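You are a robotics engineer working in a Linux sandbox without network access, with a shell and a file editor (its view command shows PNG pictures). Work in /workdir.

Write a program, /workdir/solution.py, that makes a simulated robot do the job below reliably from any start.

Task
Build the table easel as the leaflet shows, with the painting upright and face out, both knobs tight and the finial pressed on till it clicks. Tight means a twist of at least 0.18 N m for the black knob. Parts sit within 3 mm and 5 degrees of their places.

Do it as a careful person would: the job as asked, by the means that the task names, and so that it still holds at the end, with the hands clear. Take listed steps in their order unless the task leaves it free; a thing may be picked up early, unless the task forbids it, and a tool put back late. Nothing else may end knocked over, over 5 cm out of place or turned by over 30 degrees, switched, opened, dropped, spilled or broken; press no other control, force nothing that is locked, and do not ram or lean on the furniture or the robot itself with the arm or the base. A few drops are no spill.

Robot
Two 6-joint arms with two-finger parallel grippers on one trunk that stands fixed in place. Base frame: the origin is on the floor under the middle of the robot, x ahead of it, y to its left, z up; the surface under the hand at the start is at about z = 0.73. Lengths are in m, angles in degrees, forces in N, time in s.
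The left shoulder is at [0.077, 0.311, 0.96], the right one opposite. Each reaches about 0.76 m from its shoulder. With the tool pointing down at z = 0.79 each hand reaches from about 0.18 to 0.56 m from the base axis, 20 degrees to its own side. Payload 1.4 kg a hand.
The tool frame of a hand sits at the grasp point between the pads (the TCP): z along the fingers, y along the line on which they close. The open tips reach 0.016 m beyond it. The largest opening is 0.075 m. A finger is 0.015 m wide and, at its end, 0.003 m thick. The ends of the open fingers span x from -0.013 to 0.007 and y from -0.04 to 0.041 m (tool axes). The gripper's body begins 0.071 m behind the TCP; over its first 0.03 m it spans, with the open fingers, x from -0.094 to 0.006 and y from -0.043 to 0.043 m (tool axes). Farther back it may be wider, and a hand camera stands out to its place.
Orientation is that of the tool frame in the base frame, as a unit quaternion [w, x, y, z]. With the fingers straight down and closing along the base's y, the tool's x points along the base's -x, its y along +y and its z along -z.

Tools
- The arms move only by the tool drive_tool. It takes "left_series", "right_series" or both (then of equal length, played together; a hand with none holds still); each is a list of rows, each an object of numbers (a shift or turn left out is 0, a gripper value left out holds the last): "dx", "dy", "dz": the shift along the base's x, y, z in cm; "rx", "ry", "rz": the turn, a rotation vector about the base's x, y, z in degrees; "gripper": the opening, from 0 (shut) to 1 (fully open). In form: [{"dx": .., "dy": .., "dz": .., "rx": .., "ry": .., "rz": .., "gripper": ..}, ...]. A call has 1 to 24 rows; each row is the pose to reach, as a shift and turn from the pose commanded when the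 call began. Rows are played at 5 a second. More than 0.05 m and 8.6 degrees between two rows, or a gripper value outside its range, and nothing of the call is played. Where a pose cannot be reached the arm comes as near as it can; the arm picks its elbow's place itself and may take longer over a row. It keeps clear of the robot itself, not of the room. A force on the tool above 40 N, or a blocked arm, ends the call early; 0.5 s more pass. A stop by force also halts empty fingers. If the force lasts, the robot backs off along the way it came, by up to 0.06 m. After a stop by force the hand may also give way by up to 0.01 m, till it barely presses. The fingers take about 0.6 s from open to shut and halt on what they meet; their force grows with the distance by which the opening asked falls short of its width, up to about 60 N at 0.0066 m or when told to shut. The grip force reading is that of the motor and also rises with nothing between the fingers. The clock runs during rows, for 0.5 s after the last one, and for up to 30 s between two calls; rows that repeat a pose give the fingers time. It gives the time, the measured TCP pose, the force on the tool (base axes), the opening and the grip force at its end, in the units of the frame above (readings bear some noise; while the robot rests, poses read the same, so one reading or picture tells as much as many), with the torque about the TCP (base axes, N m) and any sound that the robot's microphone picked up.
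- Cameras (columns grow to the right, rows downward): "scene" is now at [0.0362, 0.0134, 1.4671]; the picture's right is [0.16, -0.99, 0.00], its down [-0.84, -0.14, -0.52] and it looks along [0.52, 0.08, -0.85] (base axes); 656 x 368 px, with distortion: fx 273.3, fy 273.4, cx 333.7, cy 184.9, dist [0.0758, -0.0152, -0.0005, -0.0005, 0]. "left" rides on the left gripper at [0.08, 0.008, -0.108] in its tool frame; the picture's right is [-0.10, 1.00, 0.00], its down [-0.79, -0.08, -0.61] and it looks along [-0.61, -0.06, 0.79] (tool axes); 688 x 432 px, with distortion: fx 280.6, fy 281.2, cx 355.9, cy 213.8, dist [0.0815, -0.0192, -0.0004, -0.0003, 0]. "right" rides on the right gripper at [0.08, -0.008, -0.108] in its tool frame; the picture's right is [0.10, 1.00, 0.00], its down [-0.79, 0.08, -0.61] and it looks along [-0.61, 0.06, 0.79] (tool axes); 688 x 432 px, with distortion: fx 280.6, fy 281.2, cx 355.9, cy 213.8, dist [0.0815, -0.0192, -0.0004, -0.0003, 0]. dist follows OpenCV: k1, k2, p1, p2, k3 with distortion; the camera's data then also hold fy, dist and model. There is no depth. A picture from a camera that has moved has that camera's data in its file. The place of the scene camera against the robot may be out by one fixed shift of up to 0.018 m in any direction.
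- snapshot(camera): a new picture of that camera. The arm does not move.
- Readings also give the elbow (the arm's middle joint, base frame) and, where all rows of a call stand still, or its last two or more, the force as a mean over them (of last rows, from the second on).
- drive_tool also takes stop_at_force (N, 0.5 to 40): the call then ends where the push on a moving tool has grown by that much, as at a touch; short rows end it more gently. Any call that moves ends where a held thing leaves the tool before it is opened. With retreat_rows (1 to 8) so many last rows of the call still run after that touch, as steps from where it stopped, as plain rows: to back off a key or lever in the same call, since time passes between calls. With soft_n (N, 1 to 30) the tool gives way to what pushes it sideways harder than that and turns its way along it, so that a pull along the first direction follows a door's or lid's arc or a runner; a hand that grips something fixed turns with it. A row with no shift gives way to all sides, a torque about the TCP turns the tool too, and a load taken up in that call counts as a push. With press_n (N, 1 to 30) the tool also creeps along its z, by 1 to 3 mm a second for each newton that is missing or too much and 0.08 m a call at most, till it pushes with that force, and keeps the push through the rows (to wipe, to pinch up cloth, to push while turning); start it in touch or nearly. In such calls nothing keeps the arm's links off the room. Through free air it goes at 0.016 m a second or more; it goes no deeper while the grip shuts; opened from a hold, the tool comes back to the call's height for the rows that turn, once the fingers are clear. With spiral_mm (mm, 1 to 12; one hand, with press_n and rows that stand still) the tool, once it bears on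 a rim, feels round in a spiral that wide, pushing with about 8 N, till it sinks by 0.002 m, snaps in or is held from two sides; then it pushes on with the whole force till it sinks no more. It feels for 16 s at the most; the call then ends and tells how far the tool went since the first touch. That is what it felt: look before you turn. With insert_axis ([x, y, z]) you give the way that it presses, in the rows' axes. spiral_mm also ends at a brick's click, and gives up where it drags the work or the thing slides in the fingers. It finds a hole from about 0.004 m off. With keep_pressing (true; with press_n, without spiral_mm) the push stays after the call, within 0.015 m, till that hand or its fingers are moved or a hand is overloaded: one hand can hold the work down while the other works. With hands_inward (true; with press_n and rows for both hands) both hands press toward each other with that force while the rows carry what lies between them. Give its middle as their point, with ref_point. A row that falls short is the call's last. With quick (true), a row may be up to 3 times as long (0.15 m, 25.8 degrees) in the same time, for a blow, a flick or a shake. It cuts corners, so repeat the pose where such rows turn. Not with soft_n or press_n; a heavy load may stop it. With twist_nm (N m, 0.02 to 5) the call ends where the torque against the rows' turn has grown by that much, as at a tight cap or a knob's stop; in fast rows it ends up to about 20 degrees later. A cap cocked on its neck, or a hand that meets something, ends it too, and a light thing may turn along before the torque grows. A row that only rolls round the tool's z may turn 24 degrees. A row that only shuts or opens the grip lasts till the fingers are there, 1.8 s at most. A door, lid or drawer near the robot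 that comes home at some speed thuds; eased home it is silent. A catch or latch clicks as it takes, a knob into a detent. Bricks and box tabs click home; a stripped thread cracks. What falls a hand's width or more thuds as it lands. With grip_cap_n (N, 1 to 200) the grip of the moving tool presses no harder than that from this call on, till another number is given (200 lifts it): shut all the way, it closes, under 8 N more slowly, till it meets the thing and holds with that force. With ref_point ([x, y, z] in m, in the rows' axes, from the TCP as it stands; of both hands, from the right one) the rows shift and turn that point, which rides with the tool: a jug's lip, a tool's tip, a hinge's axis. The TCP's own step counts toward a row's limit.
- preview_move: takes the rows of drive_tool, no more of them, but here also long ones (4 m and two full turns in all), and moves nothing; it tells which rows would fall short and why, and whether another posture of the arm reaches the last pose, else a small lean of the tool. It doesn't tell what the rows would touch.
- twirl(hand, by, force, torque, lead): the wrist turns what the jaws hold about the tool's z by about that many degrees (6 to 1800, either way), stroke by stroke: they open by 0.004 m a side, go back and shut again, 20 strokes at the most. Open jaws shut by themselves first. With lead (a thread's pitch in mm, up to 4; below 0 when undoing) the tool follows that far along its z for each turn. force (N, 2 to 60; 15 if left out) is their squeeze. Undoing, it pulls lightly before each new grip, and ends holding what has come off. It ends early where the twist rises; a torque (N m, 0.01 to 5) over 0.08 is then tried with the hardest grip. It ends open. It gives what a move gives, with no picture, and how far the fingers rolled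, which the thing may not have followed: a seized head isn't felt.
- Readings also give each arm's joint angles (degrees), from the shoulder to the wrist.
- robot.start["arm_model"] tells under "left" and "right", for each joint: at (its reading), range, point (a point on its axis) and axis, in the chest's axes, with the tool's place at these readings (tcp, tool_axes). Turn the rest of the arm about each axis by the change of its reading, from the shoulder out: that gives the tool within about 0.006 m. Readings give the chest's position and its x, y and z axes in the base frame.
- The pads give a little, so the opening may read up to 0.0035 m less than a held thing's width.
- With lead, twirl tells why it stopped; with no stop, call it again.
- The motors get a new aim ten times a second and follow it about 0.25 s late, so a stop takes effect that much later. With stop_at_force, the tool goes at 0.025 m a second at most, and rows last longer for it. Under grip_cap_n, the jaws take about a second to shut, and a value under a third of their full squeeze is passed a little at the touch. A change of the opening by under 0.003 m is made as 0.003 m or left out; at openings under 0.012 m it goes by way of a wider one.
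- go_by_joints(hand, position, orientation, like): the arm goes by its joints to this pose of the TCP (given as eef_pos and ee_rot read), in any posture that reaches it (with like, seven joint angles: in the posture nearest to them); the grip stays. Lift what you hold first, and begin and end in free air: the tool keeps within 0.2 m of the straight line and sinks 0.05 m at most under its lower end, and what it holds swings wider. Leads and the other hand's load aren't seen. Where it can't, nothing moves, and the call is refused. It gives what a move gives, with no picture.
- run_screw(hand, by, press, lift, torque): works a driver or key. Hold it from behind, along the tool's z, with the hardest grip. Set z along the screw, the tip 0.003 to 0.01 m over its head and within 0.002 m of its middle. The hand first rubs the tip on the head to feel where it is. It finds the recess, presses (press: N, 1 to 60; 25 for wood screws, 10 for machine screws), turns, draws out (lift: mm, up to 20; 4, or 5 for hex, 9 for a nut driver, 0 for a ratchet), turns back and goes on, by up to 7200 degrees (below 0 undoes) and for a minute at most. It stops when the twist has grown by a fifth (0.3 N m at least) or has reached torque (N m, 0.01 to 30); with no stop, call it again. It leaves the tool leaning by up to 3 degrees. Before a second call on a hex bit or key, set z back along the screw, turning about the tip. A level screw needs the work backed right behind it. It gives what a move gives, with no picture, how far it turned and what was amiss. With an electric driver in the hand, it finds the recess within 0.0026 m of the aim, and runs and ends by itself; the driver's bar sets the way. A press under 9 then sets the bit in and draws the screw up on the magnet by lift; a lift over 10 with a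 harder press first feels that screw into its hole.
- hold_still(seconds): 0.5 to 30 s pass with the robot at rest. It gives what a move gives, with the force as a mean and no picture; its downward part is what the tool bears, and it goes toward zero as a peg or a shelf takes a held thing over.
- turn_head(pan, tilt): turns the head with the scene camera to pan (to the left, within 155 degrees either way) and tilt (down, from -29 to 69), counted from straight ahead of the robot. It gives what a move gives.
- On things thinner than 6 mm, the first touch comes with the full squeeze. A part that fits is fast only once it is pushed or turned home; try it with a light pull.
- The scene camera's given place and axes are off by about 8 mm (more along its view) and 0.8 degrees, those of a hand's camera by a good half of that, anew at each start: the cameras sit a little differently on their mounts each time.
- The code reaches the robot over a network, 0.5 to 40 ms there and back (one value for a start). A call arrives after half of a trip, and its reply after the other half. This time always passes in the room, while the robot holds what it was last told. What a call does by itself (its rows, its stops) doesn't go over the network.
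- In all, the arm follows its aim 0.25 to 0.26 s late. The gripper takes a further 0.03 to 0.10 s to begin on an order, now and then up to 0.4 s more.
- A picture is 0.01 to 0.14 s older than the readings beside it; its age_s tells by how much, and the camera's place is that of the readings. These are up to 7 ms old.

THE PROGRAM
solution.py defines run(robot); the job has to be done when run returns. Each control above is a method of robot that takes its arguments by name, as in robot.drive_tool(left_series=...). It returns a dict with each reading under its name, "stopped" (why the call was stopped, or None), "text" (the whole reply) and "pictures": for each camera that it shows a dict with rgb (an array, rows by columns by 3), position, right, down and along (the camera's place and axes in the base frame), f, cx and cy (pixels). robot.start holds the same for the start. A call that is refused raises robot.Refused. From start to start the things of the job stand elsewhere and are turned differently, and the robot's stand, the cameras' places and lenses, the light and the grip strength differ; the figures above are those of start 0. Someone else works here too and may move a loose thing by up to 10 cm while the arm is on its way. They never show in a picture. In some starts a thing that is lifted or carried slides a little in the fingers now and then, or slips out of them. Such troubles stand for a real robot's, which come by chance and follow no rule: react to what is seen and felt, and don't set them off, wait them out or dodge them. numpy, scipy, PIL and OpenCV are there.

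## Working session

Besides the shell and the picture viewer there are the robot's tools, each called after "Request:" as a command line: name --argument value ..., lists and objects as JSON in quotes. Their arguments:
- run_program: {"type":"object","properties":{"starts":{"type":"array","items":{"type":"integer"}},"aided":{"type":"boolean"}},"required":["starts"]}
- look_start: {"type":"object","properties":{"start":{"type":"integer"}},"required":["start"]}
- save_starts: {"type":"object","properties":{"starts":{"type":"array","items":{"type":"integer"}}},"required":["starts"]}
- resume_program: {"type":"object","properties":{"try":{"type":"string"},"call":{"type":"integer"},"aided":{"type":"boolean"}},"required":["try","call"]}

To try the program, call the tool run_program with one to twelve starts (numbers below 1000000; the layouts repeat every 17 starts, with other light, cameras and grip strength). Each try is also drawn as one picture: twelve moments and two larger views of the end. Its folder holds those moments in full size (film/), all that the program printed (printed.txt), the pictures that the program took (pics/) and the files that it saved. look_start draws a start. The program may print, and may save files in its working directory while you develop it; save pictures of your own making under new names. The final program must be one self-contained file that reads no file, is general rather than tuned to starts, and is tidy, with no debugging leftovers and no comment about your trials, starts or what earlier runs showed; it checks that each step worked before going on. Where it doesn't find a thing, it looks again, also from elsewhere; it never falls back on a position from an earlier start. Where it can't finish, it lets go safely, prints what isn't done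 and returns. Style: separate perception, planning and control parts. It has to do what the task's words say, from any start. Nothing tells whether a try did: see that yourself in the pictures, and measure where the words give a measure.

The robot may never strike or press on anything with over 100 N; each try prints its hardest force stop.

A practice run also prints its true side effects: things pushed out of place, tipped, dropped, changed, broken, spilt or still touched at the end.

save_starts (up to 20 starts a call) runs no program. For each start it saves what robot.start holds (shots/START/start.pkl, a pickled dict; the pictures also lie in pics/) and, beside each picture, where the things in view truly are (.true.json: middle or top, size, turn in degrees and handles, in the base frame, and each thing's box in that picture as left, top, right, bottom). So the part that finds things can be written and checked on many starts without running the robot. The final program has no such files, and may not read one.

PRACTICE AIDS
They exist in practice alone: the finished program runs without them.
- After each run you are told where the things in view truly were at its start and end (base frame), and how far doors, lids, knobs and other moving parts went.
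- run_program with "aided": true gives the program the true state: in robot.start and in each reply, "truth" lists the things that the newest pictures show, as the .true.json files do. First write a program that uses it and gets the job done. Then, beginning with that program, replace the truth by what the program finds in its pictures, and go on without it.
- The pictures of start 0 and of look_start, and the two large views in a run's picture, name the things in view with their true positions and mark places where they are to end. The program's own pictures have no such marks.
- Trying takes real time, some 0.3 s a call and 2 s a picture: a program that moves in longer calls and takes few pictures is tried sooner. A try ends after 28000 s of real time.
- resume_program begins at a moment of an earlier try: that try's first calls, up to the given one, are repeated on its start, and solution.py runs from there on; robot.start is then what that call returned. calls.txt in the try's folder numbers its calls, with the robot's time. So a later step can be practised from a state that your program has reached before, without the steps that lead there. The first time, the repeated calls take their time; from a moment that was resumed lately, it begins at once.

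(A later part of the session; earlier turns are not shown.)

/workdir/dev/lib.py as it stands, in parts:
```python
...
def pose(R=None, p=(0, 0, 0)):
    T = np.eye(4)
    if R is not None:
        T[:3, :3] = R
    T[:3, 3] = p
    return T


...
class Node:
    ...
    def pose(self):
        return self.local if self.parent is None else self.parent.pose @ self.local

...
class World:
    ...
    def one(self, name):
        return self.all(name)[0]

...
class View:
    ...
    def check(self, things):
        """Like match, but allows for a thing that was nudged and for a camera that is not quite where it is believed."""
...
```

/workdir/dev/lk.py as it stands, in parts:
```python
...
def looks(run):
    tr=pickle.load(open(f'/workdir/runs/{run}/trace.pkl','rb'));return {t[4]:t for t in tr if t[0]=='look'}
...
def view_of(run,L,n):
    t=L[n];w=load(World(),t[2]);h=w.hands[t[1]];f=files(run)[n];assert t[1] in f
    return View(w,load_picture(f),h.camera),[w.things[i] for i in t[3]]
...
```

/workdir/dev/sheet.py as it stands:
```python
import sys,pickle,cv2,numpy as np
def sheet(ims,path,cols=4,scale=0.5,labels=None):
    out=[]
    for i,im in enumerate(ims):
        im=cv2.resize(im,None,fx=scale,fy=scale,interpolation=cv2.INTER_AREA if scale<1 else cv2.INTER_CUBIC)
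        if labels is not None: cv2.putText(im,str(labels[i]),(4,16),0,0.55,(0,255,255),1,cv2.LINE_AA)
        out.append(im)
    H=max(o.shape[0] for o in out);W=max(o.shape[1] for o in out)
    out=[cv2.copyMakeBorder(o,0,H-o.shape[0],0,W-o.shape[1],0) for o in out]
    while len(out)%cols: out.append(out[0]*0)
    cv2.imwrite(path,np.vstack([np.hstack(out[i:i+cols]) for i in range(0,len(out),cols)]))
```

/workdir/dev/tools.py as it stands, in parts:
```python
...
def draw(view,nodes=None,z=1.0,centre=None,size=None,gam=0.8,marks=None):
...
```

```bash
cd /workdir/dev && cat src/m_fitting.py exp1.py r1.py build.py devtail.py
```

```text
# ======================================================================
# Control, part 3: fitting a held part into its place
# ======================================================================

HOVER = 6 * MM


class Fitting:
    """One step of the leaflet, from the moment at which a hand holds the part the right way."""

    def __init__(self, handling, step, thing):
        self.handling, self.world, self.rig, self.planner = handling, handling.world, handling.rig, handling.planner
        self.step, self.thing, self.hand = step, thing, thing.holder
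        self.watcher = self.world.other(self.hand)
        self.hosts = [self.world.at(host) for host in step.hosts]

    def part_at(self, height):
        """Where the part belongs at that height over its place, as its hosts now stand."""
        poses = np.array([host.pose @ inverse(host.place.place) @ self.step.lifted(height) for host in self.hosts])
        if len(poses) == 1:
            return poses[0]
        ends = transform_each(poses, self.step.tips)
        return frame(poses[:, :3, 2].sum(0), ends[1] - ends[0], ends.mean(0)) @ shift(*-self.step.tips.mean(0))

    def tool_at(self, height):
        return self.part_at(height) @ inverse(self.thing.local)

    @property
    def out(self):
        return unit(self.part_at(1.0)[:3, 3] - self.part_at(0.0)[:3, 3])

    @property
    def height(self):
        return np.max((apply(self.thing.pose, self.step.tips) - apply(self.part_at(0), self.step.tips)) @ self.out)

    @property
    def offsets(self):
        """How far each tip is beside its way."""
        off = apply(self.thing.pose, self.step.tips) - apply(self.part_at(self.height), self.step.tips)
        return off - np.outer(off @ self.out, self.out)

    def report(self, tag):  # DEV
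        R = self.world.at(STEPS[0]).pose[:3, :3] @ EASEL[:3, :3]  # DEV
        note("  %s height %.1f off" % (tag, self.height * 1e3), (self.offsets @ R * 1e3).round(1).tolist(), "rot", (R.T @ self.thing.pose[:3, :3] @ step_between(self.part_at(0), self.thing.pose)[3:] / DEG).round(1), "sd %.2f" % (self.doubt_measure()(self.world.cov) * 1e3), "F", self.rig.reply[self.hand.name + "_wrist_force"])  # DEV

    def doubt_measure(self):
        """A function that tells from a covariance how well the tips are known against the hosts."""
        slopes = np.concatenate([
            self.world.slope(self.thing, host, frame(self.out, (0.6, 0.7, 0.4), tip))[:3] * [[1], [1], [0.5]]
            for host, tip in zip(itertools.cycle(self.hosts), apply(self.thing.pose, self.step.tips))])
        return lambda covariance: math.sqrt(np.trace(slopes @ covariance @ slopes.T) / len(self.step.tips))

    def glance(self):
        """Looks with each camera that can tell something from where it is."""
        nodes, doubt = [self.thing] + self.hosts, self.doubt_measure()
        for hand in (self.hand, self.watcher):
            if doubt(View(self.world, hand.lens, hand.camera).promise(nodes)) < 0.85 * doubt(self.world.cov):
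                self.handling.look(hand, nodes)
        self.report("seen")  # DEV

    def inspect(self, enough):
        """Takes the other hand round till its pictures show the part well enough against its hosts."""
        nodes, doubt = [self.thing] + self.hosts, self.doubt_measure()
        tools = np.array([self.tool_at(0) @ shift(z=-BACK_OFF), self.tool_at(0), self.tool_at(self.step.travel / 2)])
        sweep = [pair for frames in self.hand.frames_for(tools) if np.all(np.isfinite(frames))
                 for pair in arm_shapes(frames, self.hand.opening)]
        for _ in range(3):
            if doubt(self.world.cov) < enough:
                break
            focus = apply(self.thing.pose, self.step.tips).mean(0)
            posture, left = self.planner.best_outlook(self.watcher, nodes, focus, doubt, self.planner.space(arm=self.hand, more=sweep))
            note("  outlook %.2f -> %.2f" % (doubt(self.world.cov) * 1e3, left * 1e3))  # DEV
            if left > doubt(self.world.cov) or posture is self.watcher.q:
                break
            self.handling.go(self.watcher, posture)
            self.handling.look(self.watcher, nodes)
            self.report("seen")  # DEV

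    def move(self, height, speed=0.025, free=False, **options):
        self.rig.line(self.hand, self.tool_at(height), speed, free=free, **options)
        self.report("move to %.1f:" % (height * 1e3))  # DEV

    def touched(self):
        """After a touch the part may sit otherwise in the fingers, and the base may have shifted."""
        self.handling.shake(self.thing, 2 * CARRIED)
        base = self.world.at(STEPS[0])
        self.world.loosen(base, on_a_level(base.pose, 0.3, 0.2))

    def approach(self):
        travel = self.step.travel
        self.handling.go(self.hand, self.hand.joints_to_reach(self.tool_at(travel + STAND_OFF)))
        self.move(travel + 2 * HOVER, free=True)
        self.glance()
        self.inspect(0.45 * MM)

    def enter(self, depth):
        """Taps till the part goes in."""
        travel = self.step.travel
        for _ in range(12):
            self.move(travel + HOVER, free=True)
            for deeper in (0, 5 * MM, 10 * MM):
                self.move(travel - depth - deeper)
                self.touched()
                self.glance()
                if self.height < travel - 0.6 * depth:
                    return
                self.inspect(0.6 * MM)
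                if self.height > travel - 0.8 * MM or np.abs(self.offsets).max() > 2.5 * MM:
                    break
            self.move(travel + 2 * HOVER, free=True)
        raise Setback(f"the {self.step.name} does not go in")

    def push_of(self, force):
        """The force and torque at the tool that push the part along its way."""
        along = -self.hand.pose[:3, :3].T @ self.out * force
        return np.r_[along, np.cross(apply(self.thing.local, self.step.tips).mean(0), along)]

    def work_in(self, force):
        """Rocks a part that binds about its tips, pushing it on a little; then eases off."""
        start, back = self.height, inverse(self.thing.local)
        pivot = frame(self.step.out, (0.6, 0.7, 0.4), apply(self.step.lifted(0), self.step.tips).mean(0))
        pivot = inverse(self.step.lifted(0)) @ pivot
        lean = min(2.5 * DEG, 2.5 * MM / np.linalg.norm(back[:3, 3] - pivot[:3, 3]))
        tools = [self.part_at(start - 3 * MM * t) @ pivot @ turn(lean * math.sin(math.pi * t) * (X * math.cos(a) + Y * math.sin(a)))
                 @ inverse(pivot) @ back for t, a in zip(np.linspace(0, 1, 20), np.arange(20) * 50 * DEG)]
        self.rig.follow(self.hand, self.hand.joints_to_reach(np.array(tools)), self.push_of(force), free=False)
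        self.report("worked %d" % force)  # DEV
        self.move(self.height)

    def slide_home(self):
        self.move(-2 * MM, 0.05)
        for force in (3, 5, 5, 8, 8, 12, 12, 16, 16, 0):
            self.touched()
            self.glance()
            self.inspect(1.0 * MM)
            if self.height < 1.2 * MM:
                return
            before = self.height
            self.work_in(force)
            if before - self.height > 2 * MM and self.height > 3 * MM:
                self.move(-2 * MM, 0.03)
        raise Setback(f"the {self.step.name} does not go home")

    def let_go(self):
        base, thing = self.world.at(STEPS[0]), self.thing
        home = self.part_at(0) @ inverse(self.step.lifted(0)) @ self.step.place
        self.world.put(thing, home, spread(1.5, 0.7), base, base)
        thing.place = self.step
        self.handling.open_and_withdraw(self.hand, thing.width)
        for hand in (self.hand, self.watcher):
            self.handling.look(hand, [thing])
        note("  placed", six(step_between(base.pose @ EASEL @ self.step.place, thing.pose)))  # DEV

    def run(self):
        self.approach()
        self.enter(min(7 * MM, self.step.travel))
        self.slide_home()
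        self.let_go()


class Pegging(Fitting):
    """A peg has no stop: it is slid to its depth by eye."""

    def slide_home(self):
        self.move(3 * MM, 0.04)
        for _ in range(6):
            self.touched()
            self.glance()
            self.inspect(0.7 * MM)
            if abs(self.height) < 0.8 * MM:
                return
            self.move(0.0, 0.015)
        raise Setback(f"the {self.step.name} does not come to its depth")


class Screwing(Fitting):
    """A knob is turned on, stroke by stroke, about the stud's axis."""

    def tool_spun(self, height, spin):
        return self.part_at(height) @ turn_z(spin) @ inverse(self.thing.local)

    def spins(self):
        """The longest clockwise series of spins that the arm can go through."""
        spins = np.arange(0, -720, -6) * DEG
        postures = self.hand.joints_to_reach(np.array([self.tool_spun(self.step.travel / 2, spin) for spin in spins]))
        good = joint_room(postures) > 7 * DEG
        space = self.planner.space(without=self.thing, arm=self.watcher)
        balls = hand_balls(self.thing.width + TAKING_SLACK)
        good[good] = space.clearance(arm_balls(self.hand.frames_at(postures[good]), balls)) > 3 * MM
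        runs = [list(run) for is_good, run in itertools.groupby(range(len(spins)), good.item) if is_good]
        return spins[max(runs, key=len)[:32]]

    def stroke(self, spins, height, **options):
        way = np.interp(eased(len(spins)), np.linspace(0, 1, len(spins)), spins)
        self.rig.follow(self.hand, self.hand.joints_to_reach(np.array([self.tool_spun(height, spin) for spin in way])), free=False, **options)
        miss = step_between(self.tool_spun(height, spins[-1]) @ self.thing.local, self.hand.pose @ self.thing.local)
        note("  stroke", six(miss), "T", np.array(self.rig.reply[self.hand.name + "_torque"]) @ self.out, "F", self.rig.reply[self.hand.name + "_wrist_force"], self.hand.opening)  # DEV
        return miss

    def run(self):
        self.world.relabel(self.thing, turn_z(-self.spins()[0]))
        self.approach()
        self.move(self.step.travel + HOVER, free=True)
        self.move(self.step.travel - 4 * MM)
        self.touched()
        self.glance()
        self.inspect(0.5 * MM)
        checkpoint(self.rig, "knob on stud")  # DEV
        spins = self.spins()
        note("spins", spins[[0, -1]] / DEG, "tilt", angle_between(self.hand.pose[:3, 2], -self.out) / DEG)
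        height = self.height
        for k in range(KNOB_STROKES):
            miss = self.stroke(spins, height - 1.5 * MM)
            self.touched()
            self.handling.look(self.watcher, [self.thing] + self.hosts)
            self.report("stroke %d" % k)
            height = self.height
            truth_report(self.rig.robot, self.world, "knob")
            if miss[5] > 4 * DEG:
                break
            self.rig.grip(self.hand, self.thing.width + TAKING_SLACK)
            self.stroke(spins[::-1], height)
            self.rig.grip(self.hand, 0.0)
        self.let_go()


class Pressing(Fitting):
    """The finial is pushed on till it clicks."""

    def slide_home(self):
        for force in (5, 10, 15, 20, 25, 30):
            self.rig.line(self.hand, self.tool_at(self.height - MM), 0.002, free=False, push=self.push_of(force))
            self.touched()
            self.handling.look(self.watcher, [self.thing] + self.hosts)
            self.report("push %d" % force)
            truth_report(self.rig.robot, self.world, "finial")
            if self.height < 0.8 * MM:
                break
        self.rig.line(self.hand, self.hand.pose, 0.02, free=False)


KNOB_STROKES = 30
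FITTINGS = {"peg": Pegging, "knob": Screwing, "finial": Pressing}
NAMES={'easel base':'base','easel upright':'upright','easel mast':'mast','stop peg':'peg','easel ledge':'ledge','landscape painting':'painting','canvas holder':'holder','top rail':'rail','brass collar':'collar','black knob':'knob','walnut finial':'finial'}
def truth_pose(t):
    n=NAMES[t['name']];k=KINDS[n];R=turn_z(t['yaw']*DEG)
    if n in('upright','mast','peg'):R=R@turn_x(-90*DEG)
    if n=='holder':R=R@turn_y(math.pi)
    if n=='finial':R=R@turn_x(-82*DEG)
    return shift(*t['centre'])@R@shift(*-k.shape.middle)
SITE=shift(0.37,0.05,TABLE_Z)@turn_z(200*DEG)
def setup(robot):
    robot=Proxy(robot);w=World();w.logged=True
    rig=Rig(robot,w);P=SitePlanner(w);H=Handling(w,rig,P)
    if RESUME: resume(rig);return robot,w,rig,P,H
    for k,h in w.hands.items(): h.lens=Lens(robot.start['pictures'][k])
    out=[(NAMES[t['name']],truth_pose(t)) for t in robot.truth if t['name'] in NAMES]
    out=[(n,T@turn_z(math.pi)@at_mm(0,16,0) if n=='holder' and False else T) for n,T in out]
    m=next(T for n,T in out if n=='mast');p=next(T for n,T in out if n=='painting')
    c=apply(m,(-0.0185,0,0.1195));out.append(('tray',shift(c[0],c[1],TABLE_Z)@turn_z(heading(m))))
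    c=apply(p,(0,-0.1,0));out.append(('board',shift(c[0],c[1],TABLE_Z)@turn_z(heading(p)+math.pi/2)))
    for n,T in sorted(out,key=lambda p:p[0] not in('tray','board')):
        if n=='holder': T=shift(*apply(T,KINDS[n].shape.middle))@pose(T[:3,:3])@turn_z(HFLIP)@shift(*-KINDS[n].shape.middle)
        t=next(t for t in w.all(n) if not t.known);w.put(t,T,on_a_level(T,1.5,1 if n!='finial' else 40,0.5,0.3 if KINDS[n].lies_flat else 3),w.one('board') if n in('peg','painting','holder') else None)
    for k,h in w.hands.items():
        for focus in ([(0.5,0.4,0.74),(0.5,0.15,0.74)] if k=='left' else [(0.5,-0.3,0.74),(0.5,-0.1,0.74)]):
            for q in P.outlooks(h,np.array(focus),P.space(arm=w.other(h)),(0.25,0.3),4)[::3]:
                H.go(h,q);H.look(h)
                for x in robot.truth:
                    t=next((t for t in w.all(NAMES.get(x['name'])) if not t.known),None)
                    if t and all(np.linalg.norm(o.middle-x['centre'])>0.015 for o in w.all(t.kind.name) if o.known): w.put(t,truth_pose(x),on_a_level(truth_pose(x),2,1,1,3));note('added',x)
        H.park(h);note(h.local/DEG)
    checkpoint(rig,'surveyed')
    return robot,w,rig,P,H
HFLIP=math.pi;SITES=[]
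def try_step(w,rig,P,H,st):
    note('STEP',st.name)
    for h in list(rig.adrift):
        if not w.held_by(h): H.park(h);q0=h.q.copy();rig.resync(h);note('resync',(h.q-q0)/DEG)
    ts=[x for x in w.all(st.kind.name) if x.holder] or [t for t in w.all(st.kind.name) if not t.place]
    if not st.hosts:
        if not SITES: SITES.append(P.site())
        t=ts[0];H.put_down(t,H.bring(t,resting(SITES[0],st.kind)));t.place=st
    else:
        goal=goal_of(st,w.one('base').pose@EASEL);t=P.easiest(ts,goal)[0];T=H.bring(t,goal);w.relabel(t,inverse(T)@goal.pose)
        checkpoint(rig,'holding '+st.name) ;FITTINGS.get(st.kind.name,Fitting)(H,st,t).run()
    truth_report(rig.robot,w,st.kind.name);checkpoint(rig,st.name)

def refind(w,rig,H,t):
    last=t.middle;h=t.holder
    if h:
        w.put(t,t.pose,spread(5,5));h.load=0;w.forget(t);rig.grip(h,0.04)
    for h in w.hands.values():
        if not w.held_by(h): H.park(h)
    c=[]
    for cam in ('scene','left','right'):
        rig.picture(cam);c+=[x for x in rig.robot.truth if NAMES.get(x['name'])==t.kind.name]
    others=[o for o in w.all(t.kind.name) if o is not t and o.known]
    c=[x for x in c if all(np.linalg.norm(o.middle-x['centre'])>0.012 for o in others)]
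    x=min(c,key=lambda x:np.linalg.norm(last-x['centre']));note('REFOUND',x)
    T=truth_pose(x)
    if t.kind.name=='holder': T=shift(*apply(T,t.shape.middle))@pose(T[:3,:3])@turn_z(HFLIP)@shift(*-t.shape.middle)
    w.put(t,T,on_a_level(T,2,2,1,1))
def do_step(w,rig,P,H,st):
    for k in range(3):
        try: return try_step(w,rig,P,H,st)
        except Missing as e: note('MISSING',e);refind(w,rig,H,e.thing)
    raise Setback('gave up')
def truth_report(robot,w,only=''):
    T={}
    for t in TRACE:
        if t[0]=='truth':
            for x in t[2]: T.setdefault(x['name'],[]).append((t[1],x))
    b=T['easel base'][-1][1];B=shift(b['centre'][0],b['centre'][1],TABLE_Z)@turn_z(b['yaw']*DEG)@EASEL
    for x in robot.truth:
        p=apply(inverse(B),x['centre'])*1e3
        if abs(p[0])<100 and abs(p[1])<50 and 'base' not in x['name'] and only in x['name']: note('  truth',x['name'],p.round(1),x.get('yaw'),x.get('tilt'))
def run(robot):
    try:
        robot,w,rig,P,H=setup(robot)
        for st in STEPS:
            if not w.at(st): do_step(w,rig,P,H,st)
    except Exception: traceback.print_exc(file=__import__('sys').stdout)
    save_trace()
"""build.py: lib.py only | build.py exp.py [cp.pkl]: dev solution | build.py final: clean solution"""
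import glob,sys,py_compile,os,zlib,base64
os.chdir('/workdir/dev')
src=''.join(open(f).read().rstrip('\n')+'\n\n\n' for f in sorted(glob.glob('src/*.py'))).rstrip('\n')+'\n'
tail='\n\n'+open('devtail.py').read()
open('lib.py','w').write(src+tail);py_compile.compile('lib.py',doraise=True)
a=sys.argv[1:]
if a==['final']:
    import re
    out=''.join(l for l in src.splitlines(True) if not l.rstrip().endswith('# DEV'))
    out=re.sub(r'\n\n\n(?=    )','\n\n',out);out=re.sub(r'\n{4,}','\n\n\n',out)
elif a:
    cp=[f for f in a if f.endswith('.pkl')]
    out=src+tail+'\nRESUME=%r\n'%(base64.b64encode(zlib.compress(open(cp[0],'rb').read())) if cp else None)+''.join('\n\n'+open(f).read() for f in a if f.endswith('.py'))
if a: open('../solution.py','w').write(out);py_compile.compile('../solution.py',doraise=True)
print(src.count('\n'),'lines')
import pickle, base64, zlib, time, traceback
np.set_printoptions(precision=2, suppress=True, linewidth=200)
TRACE = []
CLOCK = [0.0]
def note(*a): print("%6.1f" % CLOCK[0], *a, flush=True)
def six(d): return "[%.1f %.1f %.1f|%.1f %.1f %.1f]" % (*(d[:3] * 1e3), *(d[3:] / DEG))
def dump(w):
    idx = lambda n: None if n is None else w.nodes.index(n)
    return dict(cov=w.cov.copy(), local=[None if n.local is None else n.local.copy() for n in w.nodes], parent=[idx(getattr(n, "parent", None)) for n in w.nodes],
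                things=[(None if t.place is None else STEPS.index(t.place), t.width) for t in w.things],
                hands={k: (h.q, h.came_from, h.opening, h.load, dict(h.lens.__dict__)) for k, h in w.hands.items()},
                room=[([s.corners for s in sh.solids], T) for sh, T in w.room[1:]])
def load(w, d):
    w.cov = d["cov"].copy()
    for n, l, p in zip(w.nodes, d["local"], d["parent"]):
        n.local = l
        if not isinstance(n, Hand): n.parent = None if p is None else w.nodes[p]
    for t, (p, wd) in zip(w.things, d["things"]): t.place, t.width = None if p is None else STEPS[p], wd
    for k, h in w.hands.items():
        h.q, h.came_from, h.opening, h.load, L = d["hands"][k]; h.lens = Lens.__new__(Lens); h.lens.__dict__.update(L)
    w.room = w.room[:1]
    for cs, T in d["room"]:
        sh = Shape(); sh.solids = [Solid(c, hull_planes(c), []) for c in cs]; w.room.append((sh, T))
    return w
class Proxy:
    def __init__(s, r): s._r = r; s.start = r.start; s.Refused = r.Refused; s.count = 0; s.truth = r.start.get("truth")
    def __getattr__(s, k):
        def f(*a, **kw):
            r = getattr(s._r, k)(*a, **kw); s.count += 1; CLOCK[0] = r.get("clock", CLOCK[0])
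            if r.get("truth"): s.truth = r["truth"]; TRACE.append(("truth", s.count, r["truth"]))
            snd = [l for l in r.get("text", "").split("\n") if "sound" in l.lower() or "heard" in l.lower() or "click" in l.lower() or "thud" in l.lower()]
            if snd: note("  SOUND", snd)
            return r
        return f
def checkpoint(rig, tag, **more):
    pickle.dump(dict(world=dump(rig.world), aim={h.name: a for h, a in rig.aim.items()}, trim={h.name: a for h, a in rig.trim.items()}, count=rig.robot.count, **more), open("cp%04d.pkl" % rig.robot.count, "wb"))
    note("CHECKPOINT", rig.robot.count, tag)
def resume(rig):
    d = pickle.loads(zlib.decompress(base64.b64decode(RESUME))); load(rig.world, d["world"]); rig.robot.count = d["count"]
    for k, h in rig.world.hands.items(): rig.aim[h], rig.trim[h] = d["aim"][k], d["trim"][k]
    return d
def save_trace():
    for t in TRACE:
        if t[0] == "look": t[2]["cov"] = t[2]["cov"].astype(np.float64)
        if t[0] == "move": t[7].pop("pictures", None); t[7].pop("truth", None)
    pickle.dump(TRACE, open("trace.pkl", "wb"))
DEPTH = [0]
def _logged(name, describe):
    plain = getattr(World, name)
    def f(w, *a, **k):
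        if not DEPTH[0] and getattr(w, "logged", False) and a[0] is not w.lens and "match_loosely" not in [x.name for x in traceback.extract_stack(limit=3)]: TRACE.append(("op", name, w.nodes.index(a[0])) + describe(w, *a, **k))
        DEPTH[0] += 1
        try: return plain(w, *a, **k)
        finally: DEPTH[0] -= 1
    setattr(World, name, f)
_ix = lambda w, n: None if n is None else w.nodes.index(n)
_logged("put", lambda w, n, T, c, parent=None, tied_to=None: (T if T is None or tied_to is None else inverse(tied_to.pose) @ T, c, _ix(w, parent), _ix(w, tied_to)))
_logged("loosen", lambda w, n, c: (c,))
_logged("relabel", lambda w, n, m: (m,))
_logged("arm_moved", lambda w, n, q, c: (q, c))
```

```bash
cd /workdir && grep -n "STEP\|CHECKPOINT" runs/019_start1/printed.txt | tail -8; awk '/STEP left peg/,0' runs/019_start1/printed.txt | cut -c1-190 | grep -v "look\|outlook" | head -70
```

```text
149: 221.7 STEP left upright
157: 242.9 CHECKPOINT 112 holding left upright
191: 277.4 CHECKPOINT 140 left upright
192: 277.4 STEP right upright
202: 300.8 CHECKPOINT 153 holding right upright
248: 349.4 CHECKPOINT 190 right upright
249: 349.4 STEP left peg
257: 372.7 CHECKPOINT 201 holding left peg
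 349.4 STEP left peg
 349.4  route peg 1.6 left goal [ -0.  -6. -30.] [0.   0.61 0.79] [-1.  0. -0.] [0.49 0.06 0.8 ]
 369.6   reach [0.8 -0.4 0.1|0.0 0.0 0.2]
 370.5   grip 0.0085 0.0097 52.0
 372.7  route peg 0.1 left goal [  0.  -5. -30.] [0.   0.61 0.79] [-1.  0. -0.] [0.49 0.06 0.8 ]
 372.7 CHECKPOINT 201 holding left peg
 382.9   move to 44.0: height 43.6 off [[-0.3, -0.0, -0.5]] rot [-0.3 -0.1  0.2] sd 2.15 F [-6.7, 3.3, 2.2]
 382.9   seen height 44.1 off [[-0.3, 0.0, 0.6]] rot [ 0.3 -0.1 -0. ] sd 0.78 F [-6.7, 3.3, 2.2]
 388.1   seen height 43.6 off [[-0.6, -0.0, 0.3]] rot [ 0.4 -0.1  0.3] sd 0.49 F [-6.5, 3.5, 1.8]
 390.2   move to 38.0: height 38.9 off [[0.9, 0.0, -0.2]] rot [-0.  -0.2  0.2] sd 0.65 F [-7.8, 3.5, 1.6]
 392.2   move to 25.0: height 31.4 off [[-0.9, -0.0, -3.8]] rot [-0.8 -0.7  0.9] sd 0.84 F [-8.9, 6.4, 3.4]
 392.2   seen height 32.2 off [[-1.0, -0.0, -4.2]] rot [-0.8 -0.7  1. ] sd 1.02 F [-8.9, 6.4, 3.4]
 397.1   seen height 31.9 off [[-2.1, -0.0, -4.6]] rot [-1.  -0.7  1. ] sd 1.05 F [-8.3, 5.8, 2.6]
 399.5   move to 44.0: height 44.1 off [[-0.7, 0.0, 2.1]] rot [-0.2  0.3 -0.1] sd 1.25 F [6.9, -4.1, -3.4]
 401.2   move to 38.0: height 37.3 off [[-1.0, -0.0, 0.2]] rot [ 0.1  0.  -0.2] sd 1.28 F [-7.1, 3.5, 1.9]
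 403.1   move to 25.0: height 30.0 off [[-0.1, -0.0, -1.1]] rot [-0.3 -0.9  0.7] sd 1.33 F [-6.7, 5.7, 4.3]
 403.1   seen height 30.3 off [[-0.2, -0.0, -1.1]] rot [-0.3 -0.9  0.6] sd 1.33 F [-6.7, 5.7, 4.3]
 405.6   move to 20.0: height 29.7 off [[-0.7, -0.0, -3.1]] rot [-1.  -1.1  1.2] sd 1.38 F [-9.3, 7.9, 4.3]
 405.6   seen height 30.1 off [[-0.9, -0.0, -3.3]] rot [-1.  -1.1  1.3] sd 1.58 F [-9.3, 7.9, 4.3]
 407.9   move to 44.0: height 44.6 off [[-0.4, 0.0, 1.6]] rot [0.1 0.2 0.1] sd 1.73 F [7.0, -3.1, -4.0]
 409.6   move to 38.0: height 38.6 off [[0.8, 0.0, -0.2]] rot [-0.1  0.2  0.2] sd 1.75 F [-6.4, 3.2, 2.2]
 411.6   move to 25.0: height 27.0 off [[-0.9, -0.0, -3.1]] rot [-0.6 -0.   0.4] sd 1.80 F [-8.1, 3.9, 1.3]
 411.6   seen height 27.3 off [[-1.0, -0.0, -3.3]] rot [-0.7 -0.   0.6] sd 1.80 F [-8.1, 3.9, 1.3]
 414.0   move to 3.0: height 8.2 off [[-3.8, -0.0, -1.3]] rot [-0.9  0.4  0.7] sd 1.91 F [-7.6, 6.4, 3.6]
 414.0   seen height 22.4 off [[-1.7, -0.0, -3.9]] rot [-1.1 -0.2  4.6] sd 1.99 F [-7.6, 6.4, 3.6]
 417.9   move to 0.0: height 18.6 off [[-2.5, -0.0, -4.1]] rot [-2.7 -1.6  2.3] sd 2.22 F [-11.5, 9.2, 7.8]
 417.9   seen height 20.1 off [[-1.7, -0.0, -4.3]] rot [-2.6 -1.8  2.6] sd 2.16 F [-11.5, 9.2, 7.8]
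 421.0   seen height 19.4 off [[-1.2, -0.0, -2.5]] rot [-1.3 -1.7  2.1] sd 1.20 F [-10.7, 8.4, 6.7]
 424.2   move to 0.0: height 6.3 off [[-3.8, -0.0, 0.5]] rot [-0.9  0.3  0.5] sd 1.38 F [-5.0, 5.3, 4.3]
 424.2   seen height 20.0 off [[-1.5, -0.0, -1.6]] rot [-0.4 -0.2  4.3] sd 1.16 F [-5.0, 5.3, 4.3]
 430.7   seen height 19.7 off [[-1.7, -0.0, -1.5]] rot [-0.3 -0.1  4.3] sd 1.17 F [-5.7, 5.8, 3.7]
 433.8   move to 0.0: height 14.8 off [[-1.8, -0.0, -1.6]] rot [-1.7 -1.5  1.8] sd 1.60 F [-9.7, 8.4, 5.9]
 433.8   seen height 15.8 off [[-1.5, -0.0, -1.8]] rot [-1.7 -1.6  1.9] sd 1.45 F [-9.7, 8.4, 5.9]
 436.9   move to 0.0: height 15.5 off [[-1.2, -0.0, -2.1]] rot [-1.8 -1.5  1.8] sd 1.47 F [-8.5, 8.5, 6.9]
 436.9   seen height 15.6 off [[-1.4, -0.0, -1.9]] rot [-1.7 -1.5  1.7] sd 1.68 F [-8.5, 8.5, 6.9]
 439.9   move to 0.0: height 15.5 off [[-1.8, -0.0, -1.9]] rot [-1.8 -1.4  1.6] sd 1.69 F [-8.2, 9.3, 6.8]
 439.9   seen height 15.6 off [[-1.6, -0.0, -1.9]] rot [-1.8 -1.4  1.7] sd 1.89 F [-8.2, 9.3, 6.8]
 442.9   move to 0.0: height 15.3 off [[-1.6, -0.0, -2.1]] rot [-1.8 -1.4  1.7] sd 1.89 F [-8.3, 8.2, 7.5]
Traceback (most recent call last):
  File "solution.py", line 2630, in run
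    if not w.at(st): do_step(w,rig,P,H,st)
                     ~~~~~~~^^^^^^^^^^^^^^
  File "solution.py", line 2612, in do_step
    try: return try_step(w,rig,P,H,st)
                ~~~~~~~~^^^^^^^^^^^^^^
  File "solution.py", line 2592, in try_step
    checkpoint(rig,'holding '+st.name) ;FITTINGS.get(st.kind.name,Fitting)(H,st,t).run()
                                        ~~~~~~~~~~~~~~~~~~~~~~~~~~~~~~~~~~~~~~~~~~~~~~^^
  File "solution.py", line 2397, in run
    self.slide_home()
    ~~~~~~~~~~~~~~~^^
  File "solution.py", line 2413, in slide_home
    raise Setback(f"the {self.step.name} does not come to its depth")
<run_path>.Setback: the left peg does not come to its depth
```

```bash
cd /workdir && grep -n "STEP\|CHECKPOINT" runs/019_start7/printed.txt | tail -5; awk '/STEP left peg/,0' runs/019_start7/printed.txt | cut -c1-190 | grep -v "look\|outlook" | tail -55; cat dev/lk.py dev/tools.py
```

```text
191: 237.7 STEP right upright
200: 259.4 CHECKPOINT 141 holding right upright
221: 284.4 CHECKPOINT 158 right upright
222: 284.4 STEP left peg
232: 310.1 CHECKPOINT 171 holding left peg
 284.4 STEP left peg
 284.4  route peg 1.6 left goal [ -0.  -6. -30.] [0.   0.61 0.79] [-1.  0. -0.] [0.51 0.06 0.8 ]
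 304.1   reach [-0.4 -1.3 -0.0|0.2 -0.0 -0.2]
 305.6   reach [4.1 3.2 0.2|-0.3 0.4 0.3]
 307.1   reach [3.8 3.0 0.3|-0.3 0.4 0.3]
 308.0   grip 0.0088 0.0097 50.3
 310.1  route peg 0.1 left goal [ -0.  -2. -32.] [-0.    0.62  0.79] [-1. -0. -0.] [0.51 0.06 0.8 ]
 310.1 CHECKPOINT 171 holding left peg
 319.9   move to 44.0: height 45.1 off [[-1.8, -0.0, 0.8]] rot [-0.1  0.   0.5] sd 1.49 F [-8.5, 2.5, 1.8]
 319.9   seen height 45.9 off [[-2.3, -0.0, 0.5]] rot [-0.1  0.1  0.5] sd 0.97 F [-8.5, 2.5, 1.8]
 324.4   seen height 47.5 off [[-1.3, 0.0, 4.9]] rot [ 3.2  0.1 -0.3] sd 3.07 F [-8.4, 2.4, 2.1]
 333.9   seen height 46.6 off [[-0.0, 0.0, 6.3]] rot [ 2.3  0.1 -1. ] sd 0.56 F [-8.1, 3.0, 1.5]
 335.9   move to 38.0: height 37.4 off [[-0.9, -0.0, 0.4]] rot [-0.1  0.2 -0. ] sd 0.86 F [-9.0, 2.9, 1.3]
 337.8   move to 25.0: height 25.4 off [[-0.4, -0.0, -0.3]] rot [-0.4 -0.2  0.1] sd 0.99 F [-8.7, 4.3, 2.4]
 337.8   seen height 25.8 off [[-0.3, -0.0, -1.3]] rot [-0.2 -0.2  0. ] sd 0.78 F [-8.7, 4.3, 2.4]
 340.1   move to 3.0: height 10.0 off [[-4.8, -0.0, 0.4]] rot [-0.9  0.6  0.9] sd 1.03 F [-8.1, 6.2, 3.5]
 340.1   seen height 25.9 off [[-1.1, 0.0, -2.3]] rot [-2.  -0.   5.6] sd 2.09 F [-8.1, 6.2, 3.5]
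 350.3   seen height 25.6 off [[-1.1, 0.0, -2.9]] rot [-1.8  0.1  5.8] sd 1.19 F [-8.9, 5.3, 4.1]
 355.4   seen height 25.5 off [[-1.1, 0.0, -2.8]] rot [-1.8  0.2  5.9] sd 1.15 F [-8.7, 6.0, 4.5]
 359.6   seen height 25.6 off [[-1.2, 0.0, -2.8]] rot [-1.8  0.2  6. ] sd 1.14 F [-8.7, 6.5, 4.5]
 362.9   move to 0.0: height 12.4 off [[-3.2, 0.0, -1.3]] rot [-2.2 -0.2  1.4] sd 1.59 F [-11.8, 7.9, 4.2]
 362.9   seen height 25.8 off [[-1.0, 0.0, -3.4]] rot [-2.2 -0.8  4.8] sd 1.43 F [-11.8, 7.9, 4.2]
 367.1   move to 0.0: height 10.9 off [[-3.7, 0.0, -0.5]] rot [-2.   0.1  1.1] sd 1.80 F [-11.1, 6.8, 3.4]
 367.1   seen height 25.9 off [[-1.0, 0.0, -3.4]] rot [-2.1 -0.7  4.8] sd 1.67 F [-11.1, 6.8, 3.4]
 371.5   move to 0.0: height 11.5 off [[-3.9, 0.0, -0.5]] rot [-1.9 -0.   1.2] sd 2.04 F [-9.2, 6.6, 4.6]
 371.5   seen height 25.9 off [[-0.9, 0.0, -3.2]] rot [-1.9 -0.7  5. ] sd 1.88 F [-9.2, 6.6, 4.6]
 376.2   seen height 25.7 off [[-0.9, 0.0, -3.3]] rot [-1.9 -0.8  5. ] sd 1.89 F [-9.9, 6.5, 3.8]
 379.7   move to 0.0: height 24.0 off [[-1.0, 0.0, -3.6]] rot [-3.4 -2.   2.5] sd 2.25 F [-13.0, 10.3, 5.9]
 379.7   seen height 25.2 off [[-0.9, 0.0, -3.8]] rot [-3.3 -2.   2.6] sd 2.06 F [-13.0, 10.3, 5.9]
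 383.5   move to 0.0: height 24.6 off [[-0.8, 0.0, -3.6]] rot [-3.2 -2.   2.6] sd 2.07 F [-9.3, 8.7, 6.0]
 383.5   seen height 25.4 off [[-1.6, 0.0, -7.6]] rot [-6.  -2.1  3.1] sd 0.88 F [-9.3, 8.7, 6.0]
 387.6   seen height 25.5 off [[-1.6, 0.0, -7.5]] rot [-6.  -2.   3.2] sd 0.88 F [-9.4, 9.7, 7.0]
 391.1   move to 0.0: height 25.9 off [[-1.4, 0.0, -7.6]] rot [-4.9 -1.8  2.7] sd 1.04 F [-2.8, 7.5, 9.5]
Traceback (most recent call last):
  File "solution.py", line 2630, in run
    if not w.at(st): do_step(w,rig,P,H,st)
                     ~~~~~~~^^^^^^^^^^^^^^
  File "solution.py", line 2612, in do_step
    try: return try_step(w,rig,P,H,st)
                ~~~~~~~~^^^^^^^^^^^^^^
  File "solution.py", line 2592, in try_step
    checkpoint(rig,'holding '+st.name) ;FITTINGS.get(st.kind.name,Fitting)(H,st,t).run()
                                        ~~~~~~~~~~~~~~~~~~~~~~~~~~~~~~~~~~~~~~~~~~~~~~^^
  File "solution.py", line 2397, in run
    self.slide_home()
    ~~~~~~~~~~~~~~~^^
  File "solution.py", line 2413, in slide_home
    raise Setback(f"the {self.step.name} does not come to its depth")
<run_path>.Setback: the left peg does not come to its depth
from tools import *
import sys
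def looks(run):
    tr=pickle.load(open(f'/workdir/runs/{run}/trace.pkl','rb'));return {t[4]:t for t in tr if t[0]=='look'}
def files(run):
    fs=[f for f in sorted(glob.glob(f'/workdir/runs/{run}/pics/*.png'),key=lambda f:int(f.split('/')[-1].split('_')[0])) if not f.split('/')[-1].startswith('000')]
    ns=[int(l.split()[0]) for l in open(f'/workdir/runs/{run}/calls.txt') if 'snapshot' in l]
    return dict(zip(ns[::-1],fs[::-1]))
def load_picture(f):
    d=json.load(open(f[:-4]+'.json'));d['rgb']=cv2.imread(f)[:,:,::-1].copy();return Picture(d)
def view_of(run,L,n):
    t=L[n];w=load(World(),t[2]);h=w.hands[t[1]];f=files(run)[n];assert t[1] in f
    return View(w,load_picture(f),h.camera),[w.things[i] for i in t[3]]
if __name__=='__main__':
    run=sys.argv[1];L=looks(run);ims=[];ns=list(map(int,sys.argv[2:]))
    for n in ns:
        v,wanted=view_of(run,L,n);w=v.world
        near=[t for t in w.things if t.known and np.linalg.norm(t.middle-v.pose[:3,3])<0.4+t.shape.radius]
        f=v.match(near);ims.append(draw(v,near,marks=f))
    sheet(ims,'/tmp/lk.png',2,1.0,ns)
from lib import *
import pickle,json,time
from sheet import sheet
np.set_printoptions(precision=2,suppress=True,linewidth=170)
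U6=np.r_[[1e3]*3,[1/DEG]*3]
NAMES={'easel base':'base','easel upright':'upright','easel mast':'mast','stop peg':'peg','easel ledge':'ledge','landscape painting':'painting','canvas holder':'holder','top rail':'rail','brass collar':'collar','black knob':'knob','walnut finial':'finial','fittings board':'board'}
def read_q(r,h): return joints_for(h,from_quaternion(r[h+'_ee_rot'],r[h+'_eef_pos']))
def truth_pose(t):
    n=NAMES[t['name']];k=KINDS[n];R=turn_z(t['yaw']*DEG)
    if n in('upright','mast','peg'):R=R@turn_x(-90*DEG)
    if n=='holder':R=R@turn_y(math.pi)@turn_z(math.pi)
    if n=='finial':R=R@turn_x(-82*DEG)
    return shift(*t['centre'])@R@shift(*-k.shape.middle)
def draw(view,nodes=None,z=1.0,centre=None,size=None,gam=0.8,marks=None):
    P=view.picture;w=view.world;nodes=nodes or [t for t in w.things if t.known]
    size=size or (int(P.width*z),int(P.height*z));c=np.array([P.width/2,P.height/2]) if centre is None else P.project(apply(inverse(view.pose),centre))
    s=-z if view.camera is not w.head else z
    M=np.array([[s,0,size[0]/2-s*c[0]],[0,s,size[1]/2-s*c[1]]]);im=cv2.warpAffine((255*(P.rgb[:,:,::-1]/255.)**gam).astype(np.uint8),M,size,flags=cv2.INTER_CUBIC)
    if nodes:
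        E,S=view.render(nodes,4/max(1,z/1.5))
        for p,o in zip(E.pixel@M[:,:2].T+M[:,2],E.owner):
            ok=None if marks is None else marks.get(nodes[o])
            cv2.circle(im,tuple((p*16).astype(int)),12,(255,255,0) if ok is None else (0,255,0) if ok else (0,0,255),-1,cv2.LINE_AA,4)
    return im
import glob
NAMES['ribbed parts board']='tray'
def truth_things(s):
    d={}
    for f in sorted(glob.glob(f'/workdir/shots/{s}/pics/*.true.json')):
        for t in json.load(open(f))['things']: d[(t['name'],tuple(t['centre']))]=t
    return list(d.values())
def poses_from_truth(things):
    out=[(NAMES[t['name']],truth_pose(t)) for t in things if t['name'] in NAMES and NAMES[t['name']] not in('tray','board')]
    m=next(T for n,T in out if n=='mast');p=next(T for n,T in out if n=='painting')
    c=apply(m,(0.0185*-1,0,0.1195));out.append(('tray',shift(c[0],c[1],TABLE_Z)@turn_z(heading(m))))
    c=apply(p,(0,-0.1,0));out.append(('board',shift(c[0],c[1],TABLE_Z)@turn_z(heading(p)+math.pi/2)))
    return out
def truth_world(s):
    w=World();st=pickle.load(open(f'/workdir/shots/{s}/start.pkl','rb'))
    for h in HANDS:
        w.arm_moved(w.hands[h],PARKED.copy(),np.zeros(6));w.hands[h].lens=Lens(st['pictures'][h])
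    for n,T in poses_from_truth(truth_things(s)):
        t=next(t for t in w.all(n) if not t.known);w.put(t,T,spread(1,.5))
    return w
```

```bash
cd /workdir && awk '/STEP left peg/,0' runs/019_start7/printed.txt | grep look | cut -c1-200 | head -30; cat > dev/lz.py <<'E'
"""lz.py RUN kind zoom n...: zoom on a thing in looks"""
from lk import *
run,kind,z=sys.argv[1],sys.argv[2],float(sys.argv[3]);L=looks(run);ims=[];ns=list(map(int,sys.argv[4:]))
for n in ns:
    v,wanted=view_of(run,L,n);w=v.world
    near=[t for t in w.things if t.known and np.linalg.norm(t.middle-v.pose[:3,3])<0.4+t.shape.radius]
    f=v.check(near);t=next((t for t in wanted if t.kind.name==kind),None) or w.one(kind)
    d=np.linalg.norm(t.middle-v.pose[:3,3])
    ims.append(draw(v,near,z=z*d/0.15,centre=t.middle,size=(480,360),marks=f))
sheet(ims,'/tmp/lk.png',3,1.0,ns)
E
```

```text
 298.3   look left #162 12 bad: ['finial'] [('peg', True, '[0.9 -1.3 0.3|-0.0 0.2 -0.2]')]
 300.3   look left #164 12 bad: ['finial'] [('peg', True, '[-0.6 -0.7 1.0|-0.1 -0.0 0.1]')]
 310.1   look left #171 11 bad: ['finial'] [('peg', True, '[-0.0 -0.5 -0.0|0.2 0.0 -0.0]')]
 319.9   look left #175 7 bad: [] [('peg', True, '[-0.1 0.1 0.1|-0.0 -0.0 -0.0]'), ('upright', True, '[0.5 1.0 0.2|0.0 -0.1 -0.0]')]
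 319.9   outlook 0.97 -> 0.93
 324.4   look right #177 9 bad: [] [('peg', True, '[1.1 -2.4 -1.2|3.2 1.0 -0.0]'), ('upright', True, '[0.3 0.5 -0.5|-0.0 -0.0 -0.1]')]
 324.4   outlook 3.02 -> 1.01
 333.9   look right #180 8 bad: [] [('peg', True, '[0.4 -2.1 0.3|-0.9 0.6 0.0]'), ('upright', True, '[-0.7 -0.7 0.3|-0.0 0.1 0.0]')]
 333.9   outlook 0.57 -> 0.52
 337.8   look left #183 8 bad: [] [('peg', None, '[-0.0 0.0 0.1|0.0 -0.0 0.0]'), ('upright', True, '[-0.2 0.4 0.4|0.1 0.0 0.0]')]
 337.8   look right #184 8 bad: [] [('peg', True, '[-0.3 0.7 -0.1|0.2 0.1 0.0]'), ('upright', True, '[-0.2 0.0 -0.1|0.0 0.0 -0.1]')]
 340.1   look left #186 8 bad: [] [('peg', None, '[0.1 -0.1 0.0|0.0 0.0 0.0]'), ('upright', True, '[-3.8 16.2 3.0|0.3 0.7 -4.7]')]
 340.1   look right #187 7 bad: ['peg'] [('peg', False, '[1.3 -0.4 1.9|0.0 0.4 0.1]'), ('upright', True, '[1.1 2.6 0.1|0.7 -0.1 -0.5]')]
 340.1   outlook 2.09 -> 1.40
 350.3   look right #190 4 bad: [] [('peg', True, '[0.5 0.5 0.3|0.1 0.0 -0.1]'), ('upright', True, '[0.5 0.2 0.3|-0.1 -0.4 0.0]')]
 350.3   outlook 1.19 -> 1.09
 355.4   look right #192 6 bad: [] [('peg', None, '[-0.2 -0.4 -1.0|-0.0 -0.1 0.1]'), ('upright', True, '[-0.1 -1.0 0.3|-0.0 -0.0 0.0]')]
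 355.4   outlook 1.15 -> 0.92
 359.6   look right #194 5 bad: [] [('peg', None, '[1.0 -0.2 -0.4|-0.1 -0.1 -0.1]'), ('upright', True, '[1.1 -0.3 0.2|-0.1 -0.1 -0.0]')]
 362.9   look left #196 8 bad: [] [('peg', None, '[0.0 0.0 0.0|-0.0 0.0 -0.0]'), ('upright', True, '[-2.6 13.3 2.1|-0.0 0.6 -3.3]')]
 362.9   look right #197 5 bad: [] [('peg', None, '[1.1 0.0 1.4|0.1 0.3 0.1]'), ('upright', True, '[1.1 1.5 -0.0|0.0 0.0 -0.4]')]
 362.9   outlook 1.43 -> 0.99
 367.1   look left #199 8 bad: [] [('peg', None, '[0.0 0.0 -0.0|-0.0 0.0 -0.0]'), ('upright', True, '[-3.2 15.0 2.8|0.1 0.7 -3.7]')]
 367.1   look right #200 5 bad: ['peg'] [('peg', False, '[1.4 -0.2 1.7|0.0 0.4 0.1]'), ('upright', True, '[1.3 1.9 0.2|0.0 0.1 -0.4]')]
 367.1   outlook 1.67 -> 1.07
 371.5   look left #202 8 bad: [] [('peg', None, '[0.0 -0.0 0.0|-0.0 0.0 -0.0]'), ('upright', True, '[-3.3 14.3 2.8|-0.0 0.7 -3.8]')]
 371.5   look right #203 5 bad: [] [('peg', None, '[1.2 -0.4 1.6|0.0 0.3 0.0]'), ('upright', True, '[1.1 1.7 0.4|-0.0 0.0 -0.4]')]
 371.5   outlook 1.88 -> 1.05
 376.2   look right #205 4 bad: [] [('peg', None, '[0.6 0.2 -1.1|-0.0 -0.0 -0.1]'), ('upright', True, '[0.7 -1.1 -0.2|-0.0 -0.0 -0.0]')]
 376.2   outlook 1.89 -> 0.99
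```

```bash
cd /workdir/dev && python lz.py 019_start7 peg 3 175 177 180 183 184 186 187 190 200
```

```text
(no output)
```

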